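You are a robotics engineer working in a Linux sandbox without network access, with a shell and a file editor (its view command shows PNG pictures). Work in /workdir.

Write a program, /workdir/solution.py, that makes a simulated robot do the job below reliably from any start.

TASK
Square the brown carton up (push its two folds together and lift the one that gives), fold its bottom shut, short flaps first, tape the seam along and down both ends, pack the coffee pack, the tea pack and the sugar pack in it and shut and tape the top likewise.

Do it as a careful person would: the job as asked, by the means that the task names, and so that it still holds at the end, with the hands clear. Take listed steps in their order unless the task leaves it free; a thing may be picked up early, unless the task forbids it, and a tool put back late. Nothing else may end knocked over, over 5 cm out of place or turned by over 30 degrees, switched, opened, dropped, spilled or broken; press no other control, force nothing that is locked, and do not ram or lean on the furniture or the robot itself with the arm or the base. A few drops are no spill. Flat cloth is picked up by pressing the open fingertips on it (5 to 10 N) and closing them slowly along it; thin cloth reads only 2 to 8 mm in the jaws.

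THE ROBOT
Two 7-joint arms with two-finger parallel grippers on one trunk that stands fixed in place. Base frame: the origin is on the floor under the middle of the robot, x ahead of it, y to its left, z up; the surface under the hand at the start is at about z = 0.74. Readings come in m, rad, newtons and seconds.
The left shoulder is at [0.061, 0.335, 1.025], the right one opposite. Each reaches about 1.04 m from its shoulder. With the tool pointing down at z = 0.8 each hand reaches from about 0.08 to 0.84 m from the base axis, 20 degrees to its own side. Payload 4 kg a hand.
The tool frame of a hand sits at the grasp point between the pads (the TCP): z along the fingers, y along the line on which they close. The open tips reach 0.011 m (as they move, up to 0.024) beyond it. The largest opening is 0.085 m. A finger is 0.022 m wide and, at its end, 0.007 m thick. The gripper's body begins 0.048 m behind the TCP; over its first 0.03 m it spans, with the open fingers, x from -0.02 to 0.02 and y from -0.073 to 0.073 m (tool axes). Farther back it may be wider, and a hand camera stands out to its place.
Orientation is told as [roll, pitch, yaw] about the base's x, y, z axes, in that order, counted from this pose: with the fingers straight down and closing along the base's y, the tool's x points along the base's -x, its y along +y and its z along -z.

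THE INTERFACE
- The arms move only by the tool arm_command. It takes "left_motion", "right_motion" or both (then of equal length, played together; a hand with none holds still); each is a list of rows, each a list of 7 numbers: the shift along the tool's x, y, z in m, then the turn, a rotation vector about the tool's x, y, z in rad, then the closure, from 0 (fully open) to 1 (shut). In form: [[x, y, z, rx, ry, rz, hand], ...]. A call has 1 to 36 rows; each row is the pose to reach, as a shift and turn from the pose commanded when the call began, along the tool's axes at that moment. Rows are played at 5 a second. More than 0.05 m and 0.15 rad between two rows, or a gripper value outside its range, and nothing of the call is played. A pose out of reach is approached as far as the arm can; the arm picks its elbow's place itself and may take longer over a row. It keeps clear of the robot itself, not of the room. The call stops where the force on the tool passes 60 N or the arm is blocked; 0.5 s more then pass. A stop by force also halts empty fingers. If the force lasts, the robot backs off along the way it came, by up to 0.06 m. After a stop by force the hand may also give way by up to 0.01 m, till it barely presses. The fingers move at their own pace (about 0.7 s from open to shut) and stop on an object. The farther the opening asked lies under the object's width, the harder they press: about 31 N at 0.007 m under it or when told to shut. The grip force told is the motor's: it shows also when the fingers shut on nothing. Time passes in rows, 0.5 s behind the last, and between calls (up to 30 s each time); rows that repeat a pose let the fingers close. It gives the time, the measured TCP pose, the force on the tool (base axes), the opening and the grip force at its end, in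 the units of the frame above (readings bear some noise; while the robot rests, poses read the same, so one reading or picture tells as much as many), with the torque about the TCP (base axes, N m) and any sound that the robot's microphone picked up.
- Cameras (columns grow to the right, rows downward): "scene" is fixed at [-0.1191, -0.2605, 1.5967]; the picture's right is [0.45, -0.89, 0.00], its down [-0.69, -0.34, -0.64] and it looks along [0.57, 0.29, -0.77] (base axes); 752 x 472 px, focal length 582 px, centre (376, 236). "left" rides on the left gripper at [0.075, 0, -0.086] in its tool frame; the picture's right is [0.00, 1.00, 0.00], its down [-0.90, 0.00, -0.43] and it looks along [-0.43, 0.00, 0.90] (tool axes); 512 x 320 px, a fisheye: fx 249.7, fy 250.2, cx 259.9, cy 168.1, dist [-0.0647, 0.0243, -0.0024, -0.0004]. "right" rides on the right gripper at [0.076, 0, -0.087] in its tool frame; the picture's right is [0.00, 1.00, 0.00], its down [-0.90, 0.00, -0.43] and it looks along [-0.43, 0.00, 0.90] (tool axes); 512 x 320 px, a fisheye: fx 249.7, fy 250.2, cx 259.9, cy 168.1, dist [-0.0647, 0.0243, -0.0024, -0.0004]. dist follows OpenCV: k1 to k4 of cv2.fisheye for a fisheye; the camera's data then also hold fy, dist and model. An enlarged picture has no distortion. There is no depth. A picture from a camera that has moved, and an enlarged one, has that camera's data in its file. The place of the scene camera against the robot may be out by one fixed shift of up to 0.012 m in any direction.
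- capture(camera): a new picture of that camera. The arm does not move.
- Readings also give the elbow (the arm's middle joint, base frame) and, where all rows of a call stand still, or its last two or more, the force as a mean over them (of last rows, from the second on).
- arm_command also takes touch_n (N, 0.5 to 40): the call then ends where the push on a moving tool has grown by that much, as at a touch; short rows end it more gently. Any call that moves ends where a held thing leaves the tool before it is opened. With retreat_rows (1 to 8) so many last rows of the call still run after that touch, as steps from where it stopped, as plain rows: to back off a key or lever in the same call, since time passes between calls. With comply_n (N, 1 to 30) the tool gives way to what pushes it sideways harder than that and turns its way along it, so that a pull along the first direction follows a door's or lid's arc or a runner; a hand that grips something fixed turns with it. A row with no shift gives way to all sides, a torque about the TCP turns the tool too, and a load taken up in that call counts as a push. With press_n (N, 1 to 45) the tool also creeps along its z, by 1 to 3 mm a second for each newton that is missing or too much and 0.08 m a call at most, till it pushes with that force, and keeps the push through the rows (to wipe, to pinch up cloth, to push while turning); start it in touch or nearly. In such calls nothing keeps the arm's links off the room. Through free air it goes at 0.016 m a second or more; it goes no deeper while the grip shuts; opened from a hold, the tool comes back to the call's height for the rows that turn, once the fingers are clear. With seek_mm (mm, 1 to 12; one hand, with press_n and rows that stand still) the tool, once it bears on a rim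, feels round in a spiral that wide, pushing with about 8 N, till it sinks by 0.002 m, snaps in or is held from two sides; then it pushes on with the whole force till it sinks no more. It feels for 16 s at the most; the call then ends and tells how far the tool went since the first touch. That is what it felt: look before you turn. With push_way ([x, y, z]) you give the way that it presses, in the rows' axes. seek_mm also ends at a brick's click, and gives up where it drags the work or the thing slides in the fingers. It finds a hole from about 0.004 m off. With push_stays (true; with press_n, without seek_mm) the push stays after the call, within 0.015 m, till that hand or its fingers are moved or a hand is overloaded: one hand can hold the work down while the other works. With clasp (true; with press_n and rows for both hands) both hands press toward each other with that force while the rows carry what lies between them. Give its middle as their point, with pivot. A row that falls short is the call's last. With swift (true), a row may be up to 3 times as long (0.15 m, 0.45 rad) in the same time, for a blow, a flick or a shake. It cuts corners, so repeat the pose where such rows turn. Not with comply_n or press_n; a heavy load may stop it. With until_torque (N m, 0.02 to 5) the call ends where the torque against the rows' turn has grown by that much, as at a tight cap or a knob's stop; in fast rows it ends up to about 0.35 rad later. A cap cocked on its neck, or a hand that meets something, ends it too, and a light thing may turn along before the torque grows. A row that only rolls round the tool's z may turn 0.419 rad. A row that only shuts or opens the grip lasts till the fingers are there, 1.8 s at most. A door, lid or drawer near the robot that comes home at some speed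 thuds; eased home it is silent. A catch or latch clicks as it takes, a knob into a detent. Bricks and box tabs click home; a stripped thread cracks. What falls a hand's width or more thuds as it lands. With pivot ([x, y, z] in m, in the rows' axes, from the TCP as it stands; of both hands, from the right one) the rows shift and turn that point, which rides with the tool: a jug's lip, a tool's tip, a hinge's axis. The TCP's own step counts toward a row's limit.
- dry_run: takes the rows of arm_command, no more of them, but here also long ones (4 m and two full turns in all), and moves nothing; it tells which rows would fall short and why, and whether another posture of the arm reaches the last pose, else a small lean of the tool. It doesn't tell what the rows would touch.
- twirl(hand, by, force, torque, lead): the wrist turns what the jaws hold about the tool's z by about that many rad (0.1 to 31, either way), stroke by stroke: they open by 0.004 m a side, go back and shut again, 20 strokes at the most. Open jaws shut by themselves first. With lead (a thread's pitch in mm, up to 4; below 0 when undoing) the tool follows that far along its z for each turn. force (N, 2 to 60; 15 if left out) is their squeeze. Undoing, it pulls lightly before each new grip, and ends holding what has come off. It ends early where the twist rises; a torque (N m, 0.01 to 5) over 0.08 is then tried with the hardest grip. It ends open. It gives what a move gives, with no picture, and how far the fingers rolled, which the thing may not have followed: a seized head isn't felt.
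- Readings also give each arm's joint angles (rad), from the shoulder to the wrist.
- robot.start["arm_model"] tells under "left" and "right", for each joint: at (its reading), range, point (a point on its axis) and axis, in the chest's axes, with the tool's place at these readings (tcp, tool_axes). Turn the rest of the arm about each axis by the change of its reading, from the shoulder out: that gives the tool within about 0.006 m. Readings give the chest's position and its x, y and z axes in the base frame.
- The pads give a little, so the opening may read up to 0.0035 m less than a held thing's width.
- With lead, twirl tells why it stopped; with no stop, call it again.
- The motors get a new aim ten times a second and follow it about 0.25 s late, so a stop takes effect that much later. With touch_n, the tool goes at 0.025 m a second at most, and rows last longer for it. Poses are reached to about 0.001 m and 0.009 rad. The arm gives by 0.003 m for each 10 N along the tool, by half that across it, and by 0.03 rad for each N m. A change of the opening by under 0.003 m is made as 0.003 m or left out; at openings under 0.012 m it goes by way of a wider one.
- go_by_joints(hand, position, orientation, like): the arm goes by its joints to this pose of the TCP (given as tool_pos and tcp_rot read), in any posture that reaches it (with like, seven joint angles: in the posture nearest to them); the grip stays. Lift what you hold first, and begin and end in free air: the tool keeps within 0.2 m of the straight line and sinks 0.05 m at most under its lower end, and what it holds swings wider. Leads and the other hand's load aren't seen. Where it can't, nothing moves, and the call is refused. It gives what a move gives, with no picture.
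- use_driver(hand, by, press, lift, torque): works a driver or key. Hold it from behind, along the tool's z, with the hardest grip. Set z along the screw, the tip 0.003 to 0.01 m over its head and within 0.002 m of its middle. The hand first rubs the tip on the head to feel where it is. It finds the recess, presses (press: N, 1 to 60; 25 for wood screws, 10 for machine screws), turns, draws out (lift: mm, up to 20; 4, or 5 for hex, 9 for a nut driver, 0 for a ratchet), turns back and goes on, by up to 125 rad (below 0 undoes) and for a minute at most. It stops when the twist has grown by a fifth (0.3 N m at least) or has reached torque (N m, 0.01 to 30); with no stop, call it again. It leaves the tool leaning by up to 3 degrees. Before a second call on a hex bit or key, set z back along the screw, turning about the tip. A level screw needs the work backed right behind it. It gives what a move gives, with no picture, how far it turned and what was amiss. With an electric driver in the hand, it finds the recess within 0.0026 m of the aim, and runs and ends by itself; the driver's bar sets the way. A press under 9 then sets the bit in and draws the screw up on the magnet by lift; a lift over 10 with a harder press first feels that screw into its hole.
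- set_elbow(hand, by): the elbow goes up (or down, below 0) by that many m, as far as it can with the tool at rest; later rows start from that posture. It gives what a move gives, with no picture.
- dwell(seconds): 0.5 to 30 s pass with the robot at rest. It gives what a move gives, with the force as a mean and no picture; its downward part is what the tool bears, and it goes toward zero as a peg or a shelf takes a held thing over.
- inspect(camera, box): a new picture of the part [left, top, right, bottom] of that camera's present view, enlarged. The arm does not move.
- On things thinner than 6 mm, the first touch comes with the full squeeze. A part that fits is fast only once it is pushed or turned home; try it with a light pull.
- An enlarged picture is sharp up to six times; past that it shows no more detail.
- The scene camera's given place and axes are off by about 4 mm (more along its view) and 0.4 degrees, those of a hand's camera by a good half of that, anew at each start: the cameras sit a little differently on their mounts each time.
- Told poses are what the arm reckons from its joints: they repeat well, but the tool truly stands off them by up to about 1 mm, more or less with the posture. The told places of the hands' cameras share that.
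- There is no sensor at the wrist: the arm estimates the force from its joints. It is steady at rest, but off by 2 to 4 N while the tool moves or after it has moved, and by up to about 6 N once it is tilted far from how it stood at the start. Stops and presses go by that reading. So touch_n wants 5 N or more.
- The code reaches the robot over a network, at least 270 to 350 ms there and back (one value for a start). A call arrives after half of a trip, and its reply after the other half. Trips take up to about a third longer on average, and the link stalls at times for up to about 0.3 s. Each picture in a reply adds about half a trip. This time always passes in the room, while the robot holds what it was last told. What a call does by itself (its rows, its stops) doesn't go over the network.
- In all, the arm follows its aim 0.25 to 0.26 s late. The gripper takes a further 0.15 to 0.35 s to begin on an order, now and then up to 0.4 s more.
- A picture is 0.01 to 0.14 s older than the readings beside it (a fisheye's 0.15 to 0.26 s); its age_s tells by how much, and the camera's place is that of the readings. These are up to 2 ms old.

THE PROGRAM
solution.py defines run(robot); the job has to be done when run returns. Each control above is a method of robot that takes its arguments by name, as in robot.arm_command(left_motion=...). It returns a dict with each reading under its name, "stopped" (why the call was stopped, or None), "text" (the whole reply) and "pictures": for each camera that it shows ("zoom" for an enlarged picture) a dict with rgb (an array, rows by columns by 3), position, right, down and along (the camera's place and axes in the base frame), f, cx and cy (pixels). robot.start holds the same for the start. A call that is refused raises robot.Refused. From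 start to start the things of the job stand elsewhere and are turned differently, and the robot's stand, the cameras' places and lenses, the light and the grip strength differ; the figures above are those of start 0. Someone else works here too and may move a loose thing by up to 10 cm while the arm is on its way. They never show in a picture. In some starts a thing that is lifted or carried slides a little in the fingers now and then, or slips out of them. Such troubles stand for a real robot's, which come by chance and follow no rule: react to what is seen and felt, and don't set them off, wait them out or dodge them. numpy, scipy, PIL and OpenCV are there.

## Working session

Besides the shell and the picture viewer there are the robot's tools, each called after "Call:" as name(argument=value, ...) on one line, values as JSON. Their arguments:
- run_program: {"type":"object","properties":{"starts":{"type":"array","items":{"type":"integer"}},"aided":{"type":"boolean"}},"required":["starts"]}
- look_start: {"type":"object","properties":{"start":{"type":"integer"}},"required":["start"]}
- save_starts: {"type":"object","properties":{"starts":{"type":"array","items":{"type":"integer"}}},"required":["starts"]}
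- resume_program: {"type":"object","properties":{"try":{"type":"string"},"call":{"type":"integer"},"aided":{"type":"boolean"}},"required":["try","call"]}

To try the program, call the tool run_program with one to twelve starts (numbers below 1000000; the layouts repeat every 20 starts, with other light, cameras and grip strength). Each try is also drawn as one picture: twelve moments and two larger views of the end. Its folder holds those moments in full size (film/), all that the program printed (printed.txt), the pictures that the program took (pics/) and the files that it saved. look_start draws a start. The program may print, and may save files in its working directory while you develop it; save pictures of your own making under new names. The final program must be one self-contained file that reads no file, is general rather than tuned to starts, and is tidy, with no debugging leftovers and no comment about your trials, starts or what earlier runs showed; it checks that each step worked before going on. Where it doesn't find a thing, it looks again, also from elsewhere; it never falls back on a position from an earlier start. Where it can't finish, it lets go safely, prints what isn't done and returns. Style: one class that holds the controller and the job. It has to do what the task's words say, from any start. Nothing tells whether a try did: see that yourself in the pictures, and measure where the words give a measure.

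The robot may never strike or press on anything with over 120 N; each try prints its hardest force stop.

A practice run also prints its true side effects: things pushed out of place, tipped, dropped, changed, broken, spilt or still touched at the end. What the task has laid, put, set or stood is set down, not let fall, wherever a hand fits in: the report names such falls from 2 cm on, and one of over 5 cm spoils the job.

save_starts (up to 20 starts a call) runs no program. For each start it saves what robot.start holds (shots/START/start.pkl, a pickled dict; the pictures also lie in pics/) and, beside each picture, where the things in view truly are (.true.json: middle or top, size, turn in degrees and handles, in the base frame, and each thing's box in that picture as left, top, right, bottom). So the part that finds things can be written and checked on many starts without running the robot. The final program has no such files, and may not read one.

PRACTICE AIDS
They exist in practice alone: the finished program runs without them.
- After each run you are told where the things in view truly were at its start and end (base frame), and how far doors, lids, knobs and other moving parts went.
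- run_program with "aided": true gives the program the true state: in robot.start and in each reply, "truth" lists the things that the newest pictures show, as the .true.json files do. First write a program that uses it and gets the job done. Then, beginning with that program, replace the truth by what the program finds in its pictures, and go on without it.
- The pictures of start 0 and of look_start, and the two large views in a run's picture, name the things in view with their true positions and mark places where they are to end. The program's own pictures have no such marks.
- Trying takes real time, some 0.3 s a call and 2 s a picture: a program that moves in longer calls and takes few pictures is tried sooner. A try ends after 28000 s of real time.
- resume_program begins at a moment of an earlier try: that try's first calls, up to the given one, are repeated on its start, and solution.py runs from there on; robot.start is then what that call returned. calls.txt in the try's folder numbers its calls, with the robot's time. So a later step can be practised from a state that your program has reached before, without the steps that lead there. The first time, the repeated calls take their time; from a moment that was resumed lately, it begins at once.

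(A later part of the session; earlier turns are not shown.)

```bash
cd /workdir && sed -n 800,1160p solution.py
```

```text
        """Press on a pack that the jaws cannot get at, and slide it toward the carton's middle or toward more room."""
        def pressing(share, up):
            """The fingertips swing about the knuckles, which stay over the goal."""
            R = self.lean_to_reach("left", top) @ axes((share - 1) * by - 0.09 * Z, camera)
            return tip_at(top + share * by + up * Z, R, 0.0)

        top = on_table(self.places[name], sum(self.stances[name][2:]) * Z)
        if self.in_carton(name):
            frame = turn(Z, self.places["carton"][2])
            inward = (on_table(self.places["carton"]) - top) @ frame
            by, camera = frame @ (inward * vec(0.25, 1, 0)), frame[:, 0] * np.copysign(1, inward[0])
        else:
            room = np.min([self.headroom(), 0.03 + self.gap_to_others(name), 0.78 - self.reach(GRID)], 0)
            camera = max(map(heading, np.arange(16) * np.pi / 8),
                         key=lambda way: lookup(room, top + np.outer((0.02, 0.04), way)).sum())
            by = 0.03 * camera
        self.approach({"left": [pressing(0.5, 0.15), pressing(0.5, 0), pressing(1.5, 0)]})
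        if self.move("left", pressing(0.5, -0.02), touch_n=6):
            up = self.p["left"][2] - pressing(0.5, 0)[0][2] - 0.003
            self.move("left", *(pressing(share, up) for share in np.linspace(0.5, 1.55, 5)), speed=0.02)
        self.shift("left", 0.15 * Z, speed=0.1)
        self.fallen.add(name)

    def put(self, name, route):
        """Carry the held pack along a route and let go as it touches down; tell if that is at the route's end.

        If something in the carton is in the way, the pack is taken back to where it came from.
        """
        p, R = route[-1]
        self.move("left", *route[2:-3], speed=0.15)
        self.move("left", *route[-3:-1], speed=0.1)
        self.move("left", (p - 0.025 * Z, R), touch_n=6)
        arrived = abs(self.p["left"][2] - p[2]) < 0.022
        if not arrived and lookup(self.carton_cells(), p):
            p, R = route[1]
            self.move("left", *route[-2:1:-1], speed=0.12)
            self.move("left", (p - 0.025 * Z, R), touch_n=6)
        self.release("left", self.stances[name][1] + 0.01)
        if not self.flat(name):
            self.shift("left", -0.06 * R[:, 2], speed=0.05)
        self.move("left", (vec(*self.p["left"][:2], route[2][0][2]), R), speed=0.1)
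        self.fallen = self.fallen - {name} if arrived and self.flat(name) else self.fallen | {name}
        self.places[name] = vec(p[0], p[1], wrap(np.arctan2(R[1, 0], R[0, 0])))
        self.stances[name] = (*PACKS[name][1], 0)
        return arrived

    def look_for_fallen(self, name):
        """Find a pack that got away, in the carton or on the table."""
        self.fallen.add(name)
        self.shift("left", max(0, TABLE + 0.24 - self.p["left"][2]) * Z, speed=0.1)
        if "carton" in self.places:
            self.approach({"left": [(on_table(self.places["carton"], vec(-0.04, 0, 0.25)), axes(-Z, Y), 0.085)]})
            if self.find(name, [self.look("left")], self.carton_cells()):
                return
        self.search(name)

    def carry(self, name, errand):
        """Take a pack on an errand and tell if it arrives; if it lies awkwardly, lay it flat on a free spot first."""
        for _ in range(16):
            handy = self.flat(name) and self.reach(on_table(self.places[name])) < 0.69 and not self.in_carton(name)
            doing = errand if handy else self.parking
            route = self.pack_route(name, *doing(name))
            try:
                if self.take(name, route):
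                    arrived = self.put(name, route)
                    if doing == errand:
                        return arrived
            except Slipped:
                print(f"The {name} slipped out of the hand; looking for it.")
                self.look_for_fallen(name)
        raise Failed(f"the {name} could not be carried")

    def berth(self, name):
        """The errand that lays a pack in the open carton: two end to end on its floor, the third across their joint."""
        along, floor, camera, offset = {"coffee": (0.052, 0, np.pi, 0.013), "tea": (-0.052, 0, 0, 0.013),
                                        "sugar": (-0.004, 0.04, 0, -0.012)}[name]
        carton = self.places["carton"]
        return vec(*on_table(carton, along * X)[:2], carton[2]), 2 * BOARD + floor, [(camera, offset)]

    def stow(self, name):
        """Carry a pack into the carton and see that it shows there; tell if its berth was free."""
        for _ in range(3):
            self.places["carton"] = self.settle(TOP_RIM, np.pi / 2)
            self.stand_aside("right")
            if not self.carry(name, self.berth):
                return False
            view = self.look("left")
            self.places["carton"] = self.find_carton(TOP_RIM, np.pi / 2)[0]
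            (colour, size), (target, floor, _) = PACKS[name], self.berth(name)
            if fit([view], [tint(view, colour, 0.025)], block(*size, floor), target, 0.018, 0.2)[1] > 0.3:
                return True
            self.look_for_fallen(name)
        raise Failed(f"the {name} is not to be seen in the carton")

    def fill(self):
        """Stow the packs one by one; if one finds its berth taken, empty the carton and begin again."""
        for _ in range(3):
            if all(self.stow(name) for name in PACKS):
                return
            self.places["carton"] = self.settle(TOP_RIM, np.pi / 2)
            self.stand_aside("right")
            for name in filter(self.in_carton, reversed(PACKS)):
                self.look_for_fallen(name)
                self.carry(name, self.parking)
        raise Failed("the packs do not go into the carton")

    # ---- the carton

    def slide_flat(self):
        """Press the flat carton with both hands and slide it along the planned path."""
        def pressing(hand, height, path):
            points = [on_table(place, vec(0, 0.11 * SIDE[hand], height)) for place in path]
            farthest = max(points, key=lambda p: np.linalg.norm(self.from_shoulder(hand, p)))
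            R = self.lean_to_reach(hand, farthest) @ axes(-Z, SIDE[hand] * Y)
            return [tip_at(point, R, 0.0) for point in points]
        path = self.slide_path
        self.approach({h: pressing(h, 0.08, path[:1]) + pressing(h, 0, path) for h in HANDS})
        self.both(lambda h: pressing(h, 0.025, path)[:1])
        height = {}
        for hand in HANDS:
            if not self.move(hand, pressing(hand, -0.003, path)[0], speed=0.01, touch_n=7):
                return
            height[hand] = self.p[hand][2] - pressing(hand, 0, path)[0][0][2] - 0.0025
        self.both(lambda h: pressing(h, height[h], path), speed=0.05)
        self.spread(0, 0.04)

    def line_up(self):
        """Bring the flat carton to the work spot, its folds to the left and right; the place of its front wall."""
        for _ in range(5):
            if not self.find("flat carton", self.look_at(self.places["flat carton"])):
                self.search("flat carton")
            place = self.places["flat carton"]
            if (abs(place - self.flat_goal()) < (0.012, 0.012, 0.035)).all():
                return vec(*on_table(place, 0.07 * Y)[:2], place[2])
            self.plan_slide()
            self.slide_flat()
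        raise Failed("the flat carton could not be slid to a free spot")

    def open_out(self, place, opened, higher):
        """Push the folds together and lift the right one, then bend the carton past square so that it stays."""
        left = heading(place[2] + np.pi / 2)
        level = dict.fromkeys(HANDS, 0.0)

        def slant(degrees):
            return Z * np.sin(rad(degrees)) - left * np.cos(rad(degrees))

        def right_fold(angle):
            return on_table(place, vec(0, -0.1, BOARD)) + 0.14 * slant(angle)

        def tips(hand, angle, inward=0.0, up=0.0):
            """The edges of the fingertips against a fold."""
            if hand == "left":
                lean = np.interp(angle, [40, 105], [7, 32])
                height = 0.0006 + 0.022 * np.sin(rad(lean))
                off = BOARD * np.sin(rad(min(angle, 90))) + (height - BOARD) * np.tan(rad(max(angle - 90, 0)))
                point = on_table(place, vec(0, 0.1 + off, height))
            else:
                lean = np.interp(angle, [50, 90], [20, 0])
                under = np.interp(angle, [6, 12, 30, 60, 100], [0, 0.001, 0.002, 0.003, 0.005])
                point = right_fold(angle) + (0.0005 - under) * Z
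            out = SIDE[hand] * left
            return tip_at(point - inward * out + (up + level[hand]) * Z, leaning(out, lean, out), 0.05, -1)

        def astride(angle, back=-0.002, opening=0.04):
            """The right jaws astride the right fold, a fingertip on each of its walls."""
            lean = min(62, 90 - angle / 2)
            R = leaning(-left, lean, heading(place[2]))
            corner = right_fold(angle) + BOARD / np.sin(rad(angle / 2)) * slant(angle / 2)
            lower = corner - 0.04 * np.sin(rad(lean)) / np.sin(rad(angle)) * slant(angle)
            return tip_at(lower + 0.02 * slant(180 - lean) - back * R[:, 2], R, opening)

        # feel for the table beside the folds; a touch well above it is a false one, or one on the carton
        hands = HANDS if opened < 30 else ("left",)
        self.approach({h: [tips(h, 2, -0.016, 0.08), tips(h, 2), tips(h, 90)] for h in hands})
        self.follow({h: [tips(h, 2, -0.016, 0.012)] for h in hands}, speed=0.1)
        for hand, above_table in zip(hands, (0.0006, 0.0014 + higher)):
            table = tips(hand, 2)[0][2]
            if not any(self.move(hand, tips(hand, 2, -0.016, -0.008), speed=0.01, touch_n=6)
                       and self.p[hand][2] < table + 0.0015 for _ in range(4)):
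                return
            level[hand] = self.p[hand][2] + above_table - table
            self.move(hand, tips(hand, 2, -0.016, 0.001))

        # squeeze the folds and lift the right one; a carton that does not give is let go
        if opened < 30:
            squeezing = (2, -0.008), (2, 0.005), (6, 0.007), (6, 0.016)
            lifting = (12, 0.016), (20, 0.01), (30, 0.007), (40, 0.006)
            self.both(lambda h: [tips(h, *step) for step in squeezing], speed=0.02)
            self.both(lambda h: [tips(h, *step) for step in lifting], speed=0.03)
            self.call("dwell", seconds=0.5)
            if self.force("left")[1] - self.force("right")[1] > 32:
                return self.spread(0.025, 0, speed=0.03)
            self.both(lambda h: [tips(h, a, np.interp(a, [50, 90], [0.005, 0.002])) for a in range(50, 91, 10)],
                      speed=0.04)
            self.call("dwell", seconds=3)
            self.both(lambda h: [*(tips(h, a) for a in (75, 60, 45)), tips(h, 45, -0.02 * (h == "right"))], speed=0.06)
            opened = 45

        # bend it past square, the left hand as a backstop for as long as there is room for it
        self.approach({"right": [astride(opened, 0.06, 0.075), astride(opened), astride(90), astride(135)]})
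        self.follow({"left": [tips("left", opened)] * 2, "right": [astride(opened, 0.004, 0.075), astride(opened + 5)]},
                    speed=0.04)
        angles = np.linspace(opened + 5, 105, 7)
        self.follow({"left": [tips("left", a) for a in angles], "right": [astride(a) for a in angles]}, speed=0.04)
        self.move("left", tips("left", 105, -0.012, 0.002), speed=0.015)
        self.move("left", tips("left", 105, -0.05, 0.04), tips("left", 105, -0.14, 0.08))
        self.move("right", *(astride(a) for a in range(110, 136, 5)), speed=0.04)
        self.call("dwell", seconds=3)
        self.move("right", *(astride(a, 0) for a in range(130, 89, -10)), astride(90, 0.04), speed=0.04)

    def square_up(self):
        """Open the flat carton to a square tube and stand that on its top flaps."""
        outlines = {degrees: tube_outline(degrees) for degrees in range(5, 101, 5)}
        outlines["standing"] = block(2 * SHORT, 2 * LONG, 0.243)
        shape = 0
        for higher in 2 * (0, 0.001, -0.0007, 0.002, 0):
            if shape < 20:
                shape, place = 0, self.line_up()
            if shape < 80:
                self.open_out(place, shape, higher)
            else:
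                self.roll_over(place - 0.07 * np.cos(rad(shape)) * Y, 0.0735, 0.1225, 30, 120, 10)
            shape, place = self.carton_shape(outlines, place)
            if shape == "standing":
                self.slide_path = []
                return
        raise Failed("the carton could not be opened and stood up")

    def roll_over(self, place, start, end, roll_from, roll_to, last_tilt):
        """Clasp the end walls, turn the carton about the line between the hands and set it on the work spot.

        The hands hold it at the height `start` before the turn and `end` after it. They part if it gets away.
        """
        squeeze, air = -0.0075, 0.17
        here, there = vec(place[0], place[1], wrap(place[2], np.pi / 2)), vec(*self.spot[:2], 0)

        def pose(hand, where, height, roll, tilt, gap=squeeze):
            out = SIDE[hand] * Y
            level = turn(Y, rad(roll)) @ axes(-out, Z)
            upper = np.sign(level[2, 0])
            edge = on_table(where, (LONG + gap) * out + height * Z + 0.011 * upper * level[:, 0])
            return tip_at(edge, turn(Z, where[2]) @ level @ turn(Y, -upper * rad(tilt)), 0.045, upper)

        def unturned(hand, up=0.0, gap=squeeze):
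            return pose(hand, here, start + up, roll_from, 30, gap)

        def turned(hand, up=0.0, gap=squeeze):
            return pose(hand, there, end + up, roll_to, last_tilt, gap)

        def lifting(hand):
            return [unturned(hand, 0.04), pose(hand, here, air, roll_from, 15), pose(hand, there, air, roll_from, 0)]

        def turning(hand):
            return [pose(hand, there, air, roll, 0) for roll in np.linspace(roll_from, roll_to, 13)]

        def lowering(hand):
            return [pose(hand, there, air, roll_to, last_tilt / 2), turned(hand, 0.02)]

        self.approach({h: [unturned(h, 0.13, 0.06), unturned(h), *turning(h), turned(h)] for h in HANDS})
        self.both(lambda h: [unturned(h, 0, 0.025)])
        legs = (lifting, 0.1, 0.4), (turning, 0.2, 0.5), (lowering, 0.1, 0.4), (lambda h: [turned(h)], 0.04, 0.4)
        if self.clasp(lambda h: [unturned(h)], Y, 8, speed=0.04) and all(
                self.clasp(leg, Y, 4, speed=speed, spin=spin, clasp=True, press_n=18) for leg, speed, spin in legs):
            self.both(lambda h: [turned(h, 0, 0.01)], speed=0.04)
            self.clasping = False
            self.both(lambda h: [turned(h, 0, 0.04), turned(h, 0.15, 0.05)])

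    def clasp(self, poses, line, least, **options):
        """Lead both hands through poses; tell if each then presses on the carton along a line, else part them."""
        self.both(poses, **options)
        self.clasping = (self.force("left") - self.force("right")) @ line > 2 * least
        if not self.clasping:
            for hand in HANDS:
                self.resync(hand)
            self.spread(0.03, 0, speed=0.04)
        return self.clasping

    def swivel(self, place, rim, yaw):
        """Clasp the standing carton from left and right and slide it to the work spot, turned to this yaw."""
        skew = wrap(place[2], np.pi / 2)
        half = LONG if abs(np.sin(place[2])) > 0.7 else SHORT
        here, there = vec(place[0], place[1], skew), vec(*self.spot[:2], skew + yaw - place[2])

        def pose(hand, share, gap, up=0.0):
            where = here + share * (there - here)
            out = SIDE[hand] * turn(Z, where[2]) @ Y
            return tip_at(on_table(where) + (half + gap) * out + (rim - 0.03 + up) * Z, leaning(out, 4, -out), 0.06, 1)

        def arc(hand):
            return [pose(hand, share, -0.003) for share in np.linspace(0, 1, 10)]

        self.approach({h: [pose(h, 0, 0.025, 0.13), *arc(h)] for h in HANDS})
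        self.both(lambda h: [pose(h, 0, 0.025)])
        if not self.clasp(lambda h: arc(h)[:1], turn(Z, skew) @ Y, 3, speed=0.04):
            return
        self.both(arc, speed=0.08, spin=0.4)
        self.both(lambda h: [pose(h, 1, 0.012)], speed=0.04)
        self.clasping = False
        self.both(lambda h: [pose(h, 1, 0.012, 0.05), pose(h, 0.83, 0.04, 0.09), pose(h, 0.55, 0.06, 0.13),
                             pose(h, 0.28, 0.06, 0.13), pose(h, 0, 0.06, 0.13)])

    def settle(self, rim, yaw):
        """The place of the standing carton, once it is at the work spot with its seam at this yaw."""
        for _ in range(4):
            place, self.views = self.find_carton(rim, yaw)
            if (abs(place - vec(*self.spot[:2], yaw)) < (0.015, 0.015, 0.09)).all():
                return place
            self.swivel(place, rim, yaw)
        raise Failed("the carton does not stay at the work spot")

    def quarter_turn(self, place, rim):
        """Turn the standing carton by a right angle; its place after that."""
        yaw = np.pi / 2 * round(place[2] / (np.pi / 2))
        self.swivel(place, rim, yaw + self.sense() * np.pi / 2)
        return self.settle(rim, np.pi / 2 - yaw)

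    def sense(self):
        """Which way the carton is turned: the arm on whose side it stands takes the far wall."""
        return 1 if self.spot[1] < 0.01 else -1

    def fold_short(self, place, rim, over):
        """Fold both short flaps in, past shut, and hold them till their creases have set."""
        def pose(hand, angle):
            out, a = SIDE[hand] * heading(place[2]), rad(angle)
            along, face = Z * np.cos(a) - out * np.sin(a), out * np.cos(a) + Z * np.sin(a)
            point = on_table(place) + 0.1 * out + (rim - BOARD) * Z + np.interp(angle, [68, 88], [0.056, 0.042]) * along
            return tip_at(point + BOARD * face, leaning(out, 15, out), 0.0, np.interp(angle, [68, 88], [-1, 1]))

        self.approach({h: [moved(pose(h, -20), 0.06 * Z), pose(h, 90)] for h in HANDS})
        self.both(lambda h: [pose(h, -20)])
        self.both(lambda h: [pose(h, a) for a in (*range(-10, over, 10), over)], speed=0.05)
        self.call("dwell", seconds=6)
        self.both(lambda h: [pose(h, a) for a in range(over - 10, int(0.6 * over) - 20, -10)], speed=0.05)
        self.spread(0.03, 0.08)

    def short_flaps_down(self, place, rim):
        """Tell by a look straight down whether neither short flap still stands."""
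        self.approach({h: [(on_table(place, vec(0.127 * SIDE[h], 0, rim + 0.15)), axes(-Z, -SIDE[h] * Y), 0.085)]
                       for h in HANDS})
        for hand in HANDS:
            view = self.look(hand)
            flap = [[(SIDE[hand] * LONG, y, rim + z) for y in (-0.03, 0, 0.03)] for z in (0.045, 0.06)]
            if sample(view, tint(view, "brown"), on_table(place, flap)).mean() > 0.7:
                return False
        return True

    def fold_long(self, place, rim, packed):
        """Fold both long flaps shut and hold them till their creases have set."""
        left = heading(place[2] + np.pi / 2)

        def pose(hand, angle, up=0.0):
            out, a = SIDE[hand] * left, rad(angle)
            along, face = Z * np.cos(a) - out * np.sin(a), out * np.cos(a) + Z * np.sin(a)
            point = on_table(place) + 0.07 * out + (rim + up) * Z + np.interp(angle, [58, 72], [0.052, 0.032]) * along
            return tip_at(point + BOARD * face, leaning(out, 25, out), 0.04, np.interp(angle, [58, 72], [-1, 1]))

        def fold(hand):
            return [*(pose(hand, a) for a in range(-10, 91, 10)), pose(hand, 90, -0.008)]

        def pin(up):
            return tip_at(on_table(place) + 0.026 * left + (rim + up) * Z, leaning(left, 5, left), 0.085)
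```

```bash
cd /workdir && sed -n 1160,1515p solution.py
```

```text
            return tip_at(on_table(place) + 0.026 * left + (rim + up) * Z, leaning(left, 5, left), 0.085)

        routes = {h: [pose(h, -20, 0.06), *fold(h)] for h in HANDS}
        if packed:      # over the packs the short flaps cannot be bent far, so one hand keeps them down at first
            self.approach(dict(routes, left=[pin(0.11), pin(0), *fold("left")]))
            self.move("left", pin(0.05), pin(0), speed=0.06)
            if self.move("left", pin(-0.03), speed=0.02, touch_n=15):
                self.shift("left", -0.003 * Z, speed=0.02)
            self.move("right", pose("right", -20))
            self.move("right", *fold("right"), speed=0.05)
            self.move("left", pin(0.095), pose("left", -20, 0.05), pose("left", -20), speed=0.1)
            self.move("left", *fold("left"), speed=0.05)
        else:
            self.approach(routes)
            self.both(lambda h: [pose(h, -20)])
            self.both(fold, speed=0.05)
        self.call("dwell", seconds=4)
        shut = all(self.force(hand)[2] < 25 for hand in HANDS)
        self.spread(0.02, 0.05, speed=0.05)
        if not shut:
            raise Failed("the long flaps do not lie flat")

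    def shut(self, rim, packed):
        """Fold the upper four flaps shut, the short ones first."""
        for _ in range(3):
            place = self.settle(rim, np.pi / 2)
            self.fold_short(place, rim, 108 if packed else 158)
            if self.short_flaps_down(place, rim):
                return self.fold_long(self.quarter_turn(self.settle(rim, np.pi / 2), rim), rim, packed)
        raise Failed("the short flaps do not stay down")

    def turn_upright(self):
        """Turn the carton over till it stands with no tape on top; one that gets away onto its side is turned on."""
        outlines = {"standing": block(2 * SHORT, 2 * LONG, 0.175), "lying": block(0.175, 2 * LONG, 2 * SHORT)}
        shape = place = None
        for _ in range(4):
            if shape == "lying":
                self.roll_over(place - 0.012 * X, 0.0735, 0.0755, 225, 135, 20)
            else:
                self.roll_over(self.settle(BOTTOM_RIM, np.pi / 2), 0.10, 0.0755, 205, 25, 30)
            shape, place = self.carton_shape(outlines, vec(*self.spot[:2], 0))
            if shape != "lying":
                place, self.views = self.find_carton(TOP_RIM, np.pi / 2)
                if not self.taped(place, BOTTOM_RIM)[0]:
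                    return
        raise Failed("the carton could not be turned over")

    # ---- the tape gun

    def hub_in_hand(self):
        """Where the hub of the held gun is, in the axes of the hand."""
        view, (p, R), step = self.look("right"), self.measured("right"), 0.0005
        plane = HUB + step * np.dstack([*np.mgrid[-100:100, -100:100], np.zeros((200, 200))])
        red = sample(view, tint(view, "red"), p + plane @ R.T) > 0.5
        rims = cv2.findContours(morph(red, cv2.MORPH_OPEN, 5), cv2.RETR_EXTERNAL, cv2.CHAIN_APPROX_NONE)[0]
        if not rims:
            return np.full(3, np.inf)
        (column, row), radius = cv2.minEnclosingCircle(max(rims, key=cv2.contourArea))
        camera = (view["position"] - p) @ R
        return camera + (plane[0, 0] + step * vec(row, column, 0) - camera) * HUB_RADIUS / (radius * step)

    def seated(self, pose):
        """The hand's pose that puts the gun where it would be at this pose had it not slid in the jaws."""
        pitch = 0.9 * self.slid[2] / HUB[0]
        R = pose[1] @ turn(Y, pitch)
        return pose[0] - (self.slid[0] + pitch * HUB[2]) * R[:, 0], R

    def swing(self):
        """Poses that turn the gun from lying at its home to upright beside the carton, its nose just over the table."""
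        start = gun_grip(self.gun_home)[0]
        end, poses = self.spot + vec(0.02, -0.33, 0), []
        for share, pitch in ((0, 0), (0.25, 3), (0.5, 10), (0.7, 22), (0.85, 38), (0.95, 55), (1, 72), (1, 90)):
            nose = heading(self.gun_home[2] * (1 - share) - share * np.pi / 2)
            R = axes(-Z, nose) @ turn(Y, -rad(pitch))
            height = TABLE + np.interp(pitch, [55, 72], [0.006, 0.02]) - (GUN_CORNERS @ R[2]).min()
            poses.append((vec(*(start + share * (end - start))[:2], height), R))
        return poses

    def lay_gun_over(self, outline, place, slope):
        """Take a gun that does not lie flat by its handle, draw it off what it leans on and tip it over."""
        p, nose = on_table(place, outline[:, 0].mean(0) - 0.005 * Z), heading(place[2])
        R = leaning(-nose, 15 - slope / 2, nose)
        low = vec(*(p + 0.08 * (slope > 0) * nose)[:2], TABLE + 0.045)
        tipped = (low, turn(nose, rad(45)) @ R)
        self.approach({"right": [(p - 0.15 * R[:, 2], R, 0.07), (p, R), tipped]})
        self.move("right", (p, R), touch_n=10)
        self.jaws("right", 0.01)
        on_edge = self.opening("right") > HANDLE_WIDTH + 0.005
        self.move("right", (vec(*low[:2], p[2] + 0.01), R), tipped if on_edge else (low, R), spin=0.3, touch_n=20)
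        self.jaws("right", 0.05)
        self.shift("right", -0.1 * self.R["right"][:, 2], speed=0.05)

    def search_gun(self):
        """Look for the gun all over the table, until it is found lying on one of its sides."""
        def tried(slope):
            outline = handle_outline(slope)
            place = best_place(views, "red", outline, 0.03, self.bench & ~self.footprint("coffee", 0.03), np.pi)[0]
            return rating(views, [tint(view, "red") for view in views], outline, place), outline, place, slope

        for x, wider in 2 * SWEEPS:
            views = self.sweep(x, wider)
            self.stand_aside("left")
            score, outline, place, slope = max(map(tried, (-14, 0, 15, 25, 35, 45, 55)), key=lambda t: t[0])
            if slope <= 0 and self.find("gun", views):
                return
            if score > 1.2:
                self.lay_gun_over(outline, place, slope)
        self.search("gun")

    def find_gun(self, then):
        """Bring the right hand over the gun's handle, where a close look shows it."""
        for _ in range(4):
            expected = self.places["gun"]
            over = self.overhead("right", gun_grip(expected), TABLE + 0.2, 0.67)
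            self.approach({"right": [(*over, 0.05), gun_grip(expected, self.upturned), *then]})
            if not self.look_closely("right", "gun"):
                self.search_gun()
            elif (abs(wrap(self.places["gun"] - expected, 2 * np.pi)) < (0.012, 0.012, 0.15)).all():
                return
        raise Failed("the tape gun could not be reached")

    def grip_gun(self):
        """Close on the handle, as near to the roll as the fingers get down beside it."""
        p, R = gun_grip(self.places["gun"], self.upturned)
        self.move("right", (p + 0.1 * Z, R))
        for back in (0, 0.003, 0.006):
            grip = (p - back * R[:, 0], R)
            self.move("right", moved(grip, 0.055 * Z))
            if not self.move("right", grip, touch_n=12):
                break
        if self.p["right"][2] > p[2] + 0.004 or not self.grip("right", HANDLE_WIDTH):
            raise Slipped("the tape gun is not in the jaws")
        self.seat, self.slid = self.hub_in_hand() - back * X, np.zeros(3)

    def turn_gun_over(self):
        """Lift the upturned gun by its tail, so that it swings down in the jaws, and lay it on its other side."""
        length, over = 0.275, vec(self.spot[0], self.spot[1] - 0.26, TABLE)

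        def pose(back, height, lean):
            return over - back * Y + height * Z, leaning(-Y, lean, -Y)

        p, R = gun_grip(self.places["gun"], True)
        height = 0.33 if p[1] < self.spot[1] - 0.1 else 0.5
        ways = [[(over - 0.07 * Y + height * Z, axes(-Z, heading(yaw))) for yaw in yaws]
                for yaws in np.linspace(self.places["gun"][2], (-np.pi / 2, 3 * np.pi / 2), 5).T]
        turning = min(ways, key=lambda poses: self.posture("right", [(p, R), *poses])[1])
        self.find_gun([*turning, pose(0, 0.3, 50)])
        self.grip_gun()
        self.jaws("right", HANDLE_WIDTH - 0.003)
        self.move("right", (p + 0.25 * Z, R), self.overhead("right", (p, R), TABLE + height), *turning, speed=0.12)
        self.jaws("right", 0.01)
        self.move("right", pose(0.07, 0.33, 0), pose(0, 0.3, 50), speed=0.1, spin=0.5)
        self.move("right", pose(0, 0.17, 50), touch_n=7)
        height = self.p["right"][2] - TABLE
        steep = np.arcsin(min(height / length, 0.99))
        arc = [pose(length * (np.cos(a) - np.cos(steep)), 0.027 + (height - 0.027) * np.sin(a) / np.sin(steep),
                    np.interp(a, [0.2, 0.8], [0, 50])) for a in np.linspace(steep, 0, 9)]
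        self.move("right", *arc[:-1], speed=0.06, spin=0.4)
        self.move("right", arc[-1], touch_n=10)
        self.release("right", 0.05)
        self.shift("right", 0.1 * Z)
        self.search_gun()

    def gun_slid(self):
        """Note how the gun has moved in the jaws, and tell how far."""
        self.slid = np.clip(self.hub_in_hand() - self.seat, -0.02, 0.02)
        return abs(self.slid).max()

    def lay_gun_down(self):
        """Set the held gun down at its home, from just above."""
        self.gun_slid()
        grip = self.seated(gun_grip(self.gun_home))
        self.move("right", moved(grip, -0.012 * Z), touch_n=10)
        self.release("right", 0.05)
        self.move("right", moved(grip, 0.17 * Z))
        self.places["gun"] = self.gun_home

    def gun_at_home(self):
        off = abs(wrap(self.places["gun"] - self.gun_home, 2 * np.pi))
        return not self.upturned and (off < (0.02, 0.02, 0.15)).all()

    def bring_gun_home(self):
        """Find a gun that got away and lay it back where it was."""
        home = gun_grip(self.gun_home)
        self.search_gun()
        for _ in range(5):
            if self.upturned:
                self.turn_gun_over()
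                continue
            self.find_gun([home])
            if self.gun_at_home():
                return
            up = Z * (0.02 if abs(wrap(self.places["gun"][2] - self.gun_home[2], 2 * np.pi)) < 0.6 else 0.2)
            self.grip_gun()
            lifted = self.p["right"] + up, self.R["right"]
            self.move("right", lifted, moved(home, up), moved(home, 0.02 * Z), speed=0.15)
            self.lay_gun_down()
        raise Failed("the tape gun could not be put back")

    def tape(self, rim, end, misses):
        """Lay one strip up the far end wall and along the seam, and note whether it ran unbroken.

        With each miss so far, the roller is pressed harder and the gun may have slid more in the jaws.
        """
        def hold(up):
            """The left fingertips on both long flaps, at the near end of the seam."""
            return tip_at(on_table(place, vec(-0.06, 0, rim + up)), leaning(-X, 25, X), 0.06, -1)

        def gun(x, up, y=0.0):
            """The gun upright, its roller at a point measured from the middle of the seam."""
            R = turn(Z, place[2]) @ axes(Y, -Z)
            return self.seated((on_table(place, vec(x, y, rim + up)) - R @ ROLLER, R))

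        def roll_to(x):
            """Roll along the seam under a steady press; tell if the tape held and the roller ran freely."""
            p, R, along = self.p["right"], self.R["right"], heading(place[2])
            ahead = (x - (p + R @ ROLLER - on_table(place)) @ along) * along
            self.move("right", *[(p, R)] * 5, (p + ahead, R), speed=0.03, press_n=press, push_way=(-Z @ R).tolist())
            return "snap" not in self.heard and self.opening("right") < HANDLE_WIDTH + 0.002

        def begin_strip():
            """Roll up the far wall and over its edge, deeper if the jaws are weak; tell if the tape is being drawn."""
            wall = np.interp(self.now["right_grip_force"], [20, 28], [0.097, 0.102]) - 0.001 * misses
            self.move("left", hold(-0.0055), speed=0.05)
            self.move("right", gun(0.119, -0.062), gun(wall, -0.052), gun(wall, -0.042), speed=0.02)
            self.heard = []
            self.move("right", gun(wall, 0.005), gun(wall, 0.016 + 0.8 * (0.102 - wall)), gun(0.092, 0.012), speed=0.02)
            return "rip" in self.heard and roll_to(0.03)

        def finish_strip():
            """Roll on to the near end as the left hand makes way, then draw the gun off and tip it to cut the tape."""
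            self.move("left", hold(0.03), moved(hold(0.12), 0.22 * Y))
            self.strips[end] = roll_to(-0.088) and self.heard.count("rip") >= 6
            p, R = gun(-0.075, 0.09)
            self.move("right", gun(-0.088, 0.03), (p, turn(Y, rad(20)) @ R), speed=0.1)
            self.move("right", gun(-0.05, 0.035, -0.08), gun(-0.03, 0.0, -0.15), swing[-1], speed=0.2)

        def back_out():
            """Take the gun away by the far end, the left hand still on the flaps."""
            self.shift("right", 0.025 * Z, speed=0.05)
            behind = gun(0.13, self.p["right"][2] - gun(0, 0)[0][2])
            self.move("right", behind, gun(0.13, low + 0.01), gun(0.13, low + 0.01, -0.13), swing[-1], speed=0.1)

        place, swing, self.slid = self.settle(rim, 0), self.swing(), np.zeros(3)
        low, leeway = 0.035 - rim, 0.007 + 0.002 * misses
        self.find_gun([*swing, gun(0.13, low), gun(-0.09, 0.01)])
        if not self.gun_at_home():
            raise Slipped("the tape gun is not at its place")
        self.approach({"left": [hold(0.1), hold(0)]})
        self.grip_gun()
        self.move("left", hold(0.06), hold(-0.0055), speed=0.05)
        if not 3 < self.force("left")[2] < 25:
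            raise Failed("the flaps do not lie flat under the hand")
        self.move("right", *swing, speed=0.12, spin=0.5)
        if self.gun_slid() < leeway:
            self.move("right", gun(0.13, low, -0.13), gun(0.13, low), gun(0.13, -0.062), speed=0.12)
            self.call("dwell", seconds=0.5)
            press = float(np.clip(14 + misses / 2 + self.force("right")[2], 8, 22))     # about 10 N on the seam
            if self.gun_slid() < leeway and begin_strip():
                finish_strip()
            else:
                back_out()
        self.move("right", *swing[::-1], speed=0.12, spin=0.5)
        self.lay_gun_down()
        if not (self.look_closely("right", "gun") and self.gun_at_home()):
            raise Slipped("the tape gun is not at its place")

    def taped(self, place, rim):
        """Whether tape shows all along the seam, and for each hand whether it does on the end wall that it faces."""
        def redder(view, points):
            across = np.array([0, 0.008, -0.008, 0.045, -0.045, 0.052, -0.052])[:, None] * Y
            colour = sample(view, view["colour"], on_table(place, np.array(points)[:, None] + across))
            redness = colour[..., 0] / (colour[..., 1] + 1e-6)
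            return redness[:, :3].mean(1) > 1.07 * redness[:, 3:].mean(1)

        seam = np.any([redder(view, [vec(x, 0, rim) for x in np.linspace(-0.08, 0.08, 11)]) for view in self.views], 0)
        ends = {hand: redder(view, [vec(SIDE[hand] * LONG, 0, rim - down) for down in (0.012, 0.022, 0.032)])
                for hand, view in zip(HANDS, self.views)}
        return seam.all(), {hand: end.sum() >= 2 for hand, end in ends.items()}

    def lay_strip(self, rim, end):
        """Get one whole strip laid from the far end, and the gun back to its home."""
        for misses in range(7):
            try:
                if self.places["gun"] is None:
                    self.bring_gun_home()
                if not self.strips[end]:
                    self.tape(rim, end, misses)
                if self.strips[end]:
                    return
            except Slipped as reason:
                print(f"The hands look for the tape gun, because {reason}.")
                self.release("right", 0.06)
                self.places["gun"] = None
        raise Failed("no unbroken strip of tape could be laid")

    def seal(self, rim):
        """Tape the seam from each end wall in turn, until it is covered and taped down both."""
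        self.strips = [False, False]
        leaving = "left" if self.sense() > 0 else "right"
        for attempt in range(6):
            end = attempt % 2
            if not self.strips[end]:
                self.lay_strip(rim, end)
            place = self.quarter_turn(self.settle(rim, 0), rim)
            seam, ends = self.taped(place, rim)
            self.strips[end] = ends[leaving] and seam
            if all(self.strips) and all(ends.values()):
                return
            self.swivel(place, rim, (1 + self.sense()) * np.pi / 2)
        raise Failed("the tape does not cover the seam and both ends")

    # ---- the job

    def steps(self):
        return [("find the things", self.survey),
                ("make room for the carton", self.make_room),
                ("square the carton up", self.square_up),
                ("fold the bottom shut", lambda: self.shut(BOTTOM_RIM, False)),
                ("tape the bottom", lambda: self.seal(BOTTOM_RIM)),
                ("turn the carton upright", self.turn_upright),
                ("pack the coffee, the tea and the sugar", self.fill),
                ("fold the top shut", lambda: self.shut(TOP_RIM, True)),
                ("tape the top", lambda: self.seal(TOP_RIM))]

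    def let_go(self):
        """Set down whatever the hands hold and take them out of the way."""
        if self.clasping:
            self.spread(0, -0.12, touch_n=8)
            apart = 0.03 * unit(self.p["left"] - self.p["right"])
            self.both(lambda h: [(self.p[h] + SIDE[h] * apart, self.R[h])], speed=0.04)
        for hand in HANDS:
            if self.held[hand]:
                upright = axes(-Z, np.cross(Z, self.R[hand][:, 1]))
                self.move(hand, (vec(*self.p[hand][:2], TABLE + 0.02), upright), touch_n=8)
                self.release(hand, self.opening(hand) + 0.012)
        self.rise(*HANDS)

    def run(self):
        """Go through the steps; whatever goes wrong, say what is left and let go."""
        steps = self.steps()
        try:
            while steps:
                steps[0][1]()
                print("Done:", steps.pop(0)[0])
        except Exception as reason:
            print(f"Stopped, because {reason}. Not done:", "; ".join(name for name, _ in steps))
        try:
            self.let_go()
        except Exception as reason:
            print(f"The hands could not be taken clear, because {reason}.")


def run(robot):
    CartonPacker(robot).run()
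```

```bash
cd /workdir && cat v.py fm.py; sed -n 150,245p runs/070_start213/calls.txt | tr '\n' ';' | cut -c1-3000; echo; ls runs/070_start213/pics/*.png | xargs -n1 basename | tr '\n' ' '
```

```text
import sys,glob
from lib import *
d=sorted(glob.glob('runs/*'))[-1] if sys.argv[1]=='.' else glob.glob('runs/'+sys.argv[1]+'*')[0]
f=[x for x in sorted(glob.glob(d+'/pics/*.png')) if not x.split('/')[-1].startswith('000')]
a=sys.argv[2:]+[None]*4
if a[0] and a[0]!='all': f=[x for x in f if any(k in x.split('/')[-1] for k in a[0].split(','))]
if a[3]: f=eval('f['+a[3]+']') if ':' in a[3] else [f[int(i)] for i in a[3].split(',')]
print([x.split('/')[-1] for x in f])
montage(f,int(a[1] or 3),'tmp/a.png',float(a[2] or 1))
"""fm.py run slice cols scale [x0 y0 x1 y1] : montage of film frames -> tmp/a.png"""
import cv2,glob,numpy as np,sys
a=sys.argv[1:]; f=sorted(glob.glob(sorted(glob.glob('runs/'+a[0]+'*'))[-1]+'/film/*'))
f=eval('f['+a[1]+']') if ':' in a[1] else [f[int(i)] for i in a[1].split(',')]
c=int(a[2]); k=float(a[3]); ims=[]
for x in f:
    im=cv2.imread(x)
    if len(a)>4: x0,y0,x1,y1=map(int,a[4:8]); im=im[y0:y1,x0:x1]
    im=cv2.resize(im,None,fx=k,fy=k,interpolation=cv2.INTER_AREA if k<1 else cv2.INTER_CUBIC).copy(); cv2.putText(im,x.split('/')[-1][:-4],(3,14),0,0.45,(0,255,255),1); ims.append(im)
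while len(ims)%c: ims.append(ims[0]*0)
cv2.imwrite('tmp/a.png',np.vstack([np.hstack(ims[i:i+c]) for i in range(0,len(ims),c)]))
150 430.2 s arm_command;151 431.5 s arm_command;152 432.6 s arm_command;153 435.6 s arm_command;154 437.2 s arm_command;155 437.5 s capture;156 440.6 s arm_command;157 448.0 s arm_command;158 448.3 s capture;159 453.4 s arm_command;160 454.7 s dwell;161 454.9 s capture;162 456.5 s arm_command;163 462.7 s arm_command;164 466.7 s arm_command;165 468.2 s arm_command;166 470.4 s arm_command;167 474.3 s go_by_joints;168 477.8 s go_by_joints;169 479.2 s arm_command;170 479.4 s capture;171 479.9 s capture;172 483.3 s go_by_joints;173 486.2 s go_by_joints;174 487.2 s arm_command;175 487.5 s capture;176 487.9 s capture;177 490.9 s go_by_joints;178 491.9 s arm_command;179 499.1 s go_by_joints;180 501.6 s go_by_joints;181 502.6 s arm_command;182 502.9 s capture;183 503.3 s capture;184 506.7 s go_by_joints;185 509.4 s go_by_joints;186 510.3 s arm_command;187 510.6 s capture;188 511.0 s capture;189 514.7 s go_by_joints;190 515.7 s arm_command;191 530.3 s go_by_joints;192 531.8 s arm_command;193 538.6 s arm_command;194 540.2 s arm_command;195 545.5 s arm_command;196 546.9 s arm_command;197 549.7 s arm_command;198 550.8 s arm_command;199 552.9 s go_by_joints;200 563.4 s go_by_joints;201 565.0 s arm_command;202 565.3 s capture;203 565.7 s capture;204 570.1 s go_by_joints;205 573.3 s go_by_joints;206 574.2 s arm_command;207 574.5 s capture;208 575.0 s capture;209 578.3 s go_by_joints;210 579.3 s arm_command;211 586.2 s go_by_joints;212 589.8 s go_by_joints;213 590.8 s arm_command;214 591.1 s capture;215 591.5 s capture;216 594.8 s go_by_joints;217 597.7 s go_by_joints;218 598.7 s arm_command;219 599.0 s capture;220 599.4 s capture;221 602.3 s go_by_joints;222 603.3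 s arm_command;223 610.8 s go_by_joints;224 613.2 s go_by_joints;225 614.2 s arm_command;226 614.5 s capture;227 614.9 s capture;228 618.3 s go_by_joints;229 621.5 s go_by_joints;230 622.7 s arm_command;231 623.0 s capture;232 623.4 s capture;233 627.1 s go_by_joints;234 628.0 s arm_command;235 642.5 s go_by_joints;236 644.3 s arm_command;237 651.1 s arm_command;238 653.1 s arm_command;239 658.2 s arm_command;240 660.1 s arm_command;241 662.9 s arm_command;242 664.1 s arm_command;243 666.1 s go_by_joints;244 676.2 s go_by_joints;245 677.8 s arm_command;

000_left.png 000_right.png 000_scene.png 007_left.png 008_right.png 013_left.png 014_right.png 021_left.png 032_left.png 038_left.png 039_right.png 057_left.png 058_right.png 097_left.png 098_right.png 119_left.png 120_right.png 125_left.png 126_right.png 141_left.png 142_right.png 148_left.png 149_right.png 164_left.png 165_right.png 178_left.png 179_right.png 183_right.png 190_right.png 194_right.png 197_right.png 207_left.png 208_right.png 212_left.png 213_right.png 220_left.png 221_right.png 225_left.png 226_right.png 242_left.png 243_right.png 247_left.png 248_right.png 254_left.png 255_right.png 260_left.png 261_right.png 267_left.png 268_right.png 272_left.png 273_right.png 289_left.png 290_right.png 294_left.png 295_right.png 302_left.png 303_right.png 307_left.png 308_right.png 312_left.png 313_right.png 317_left.png 318_right.png 323_left.png 324_right.png 328_left.png 329_right.png 
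```

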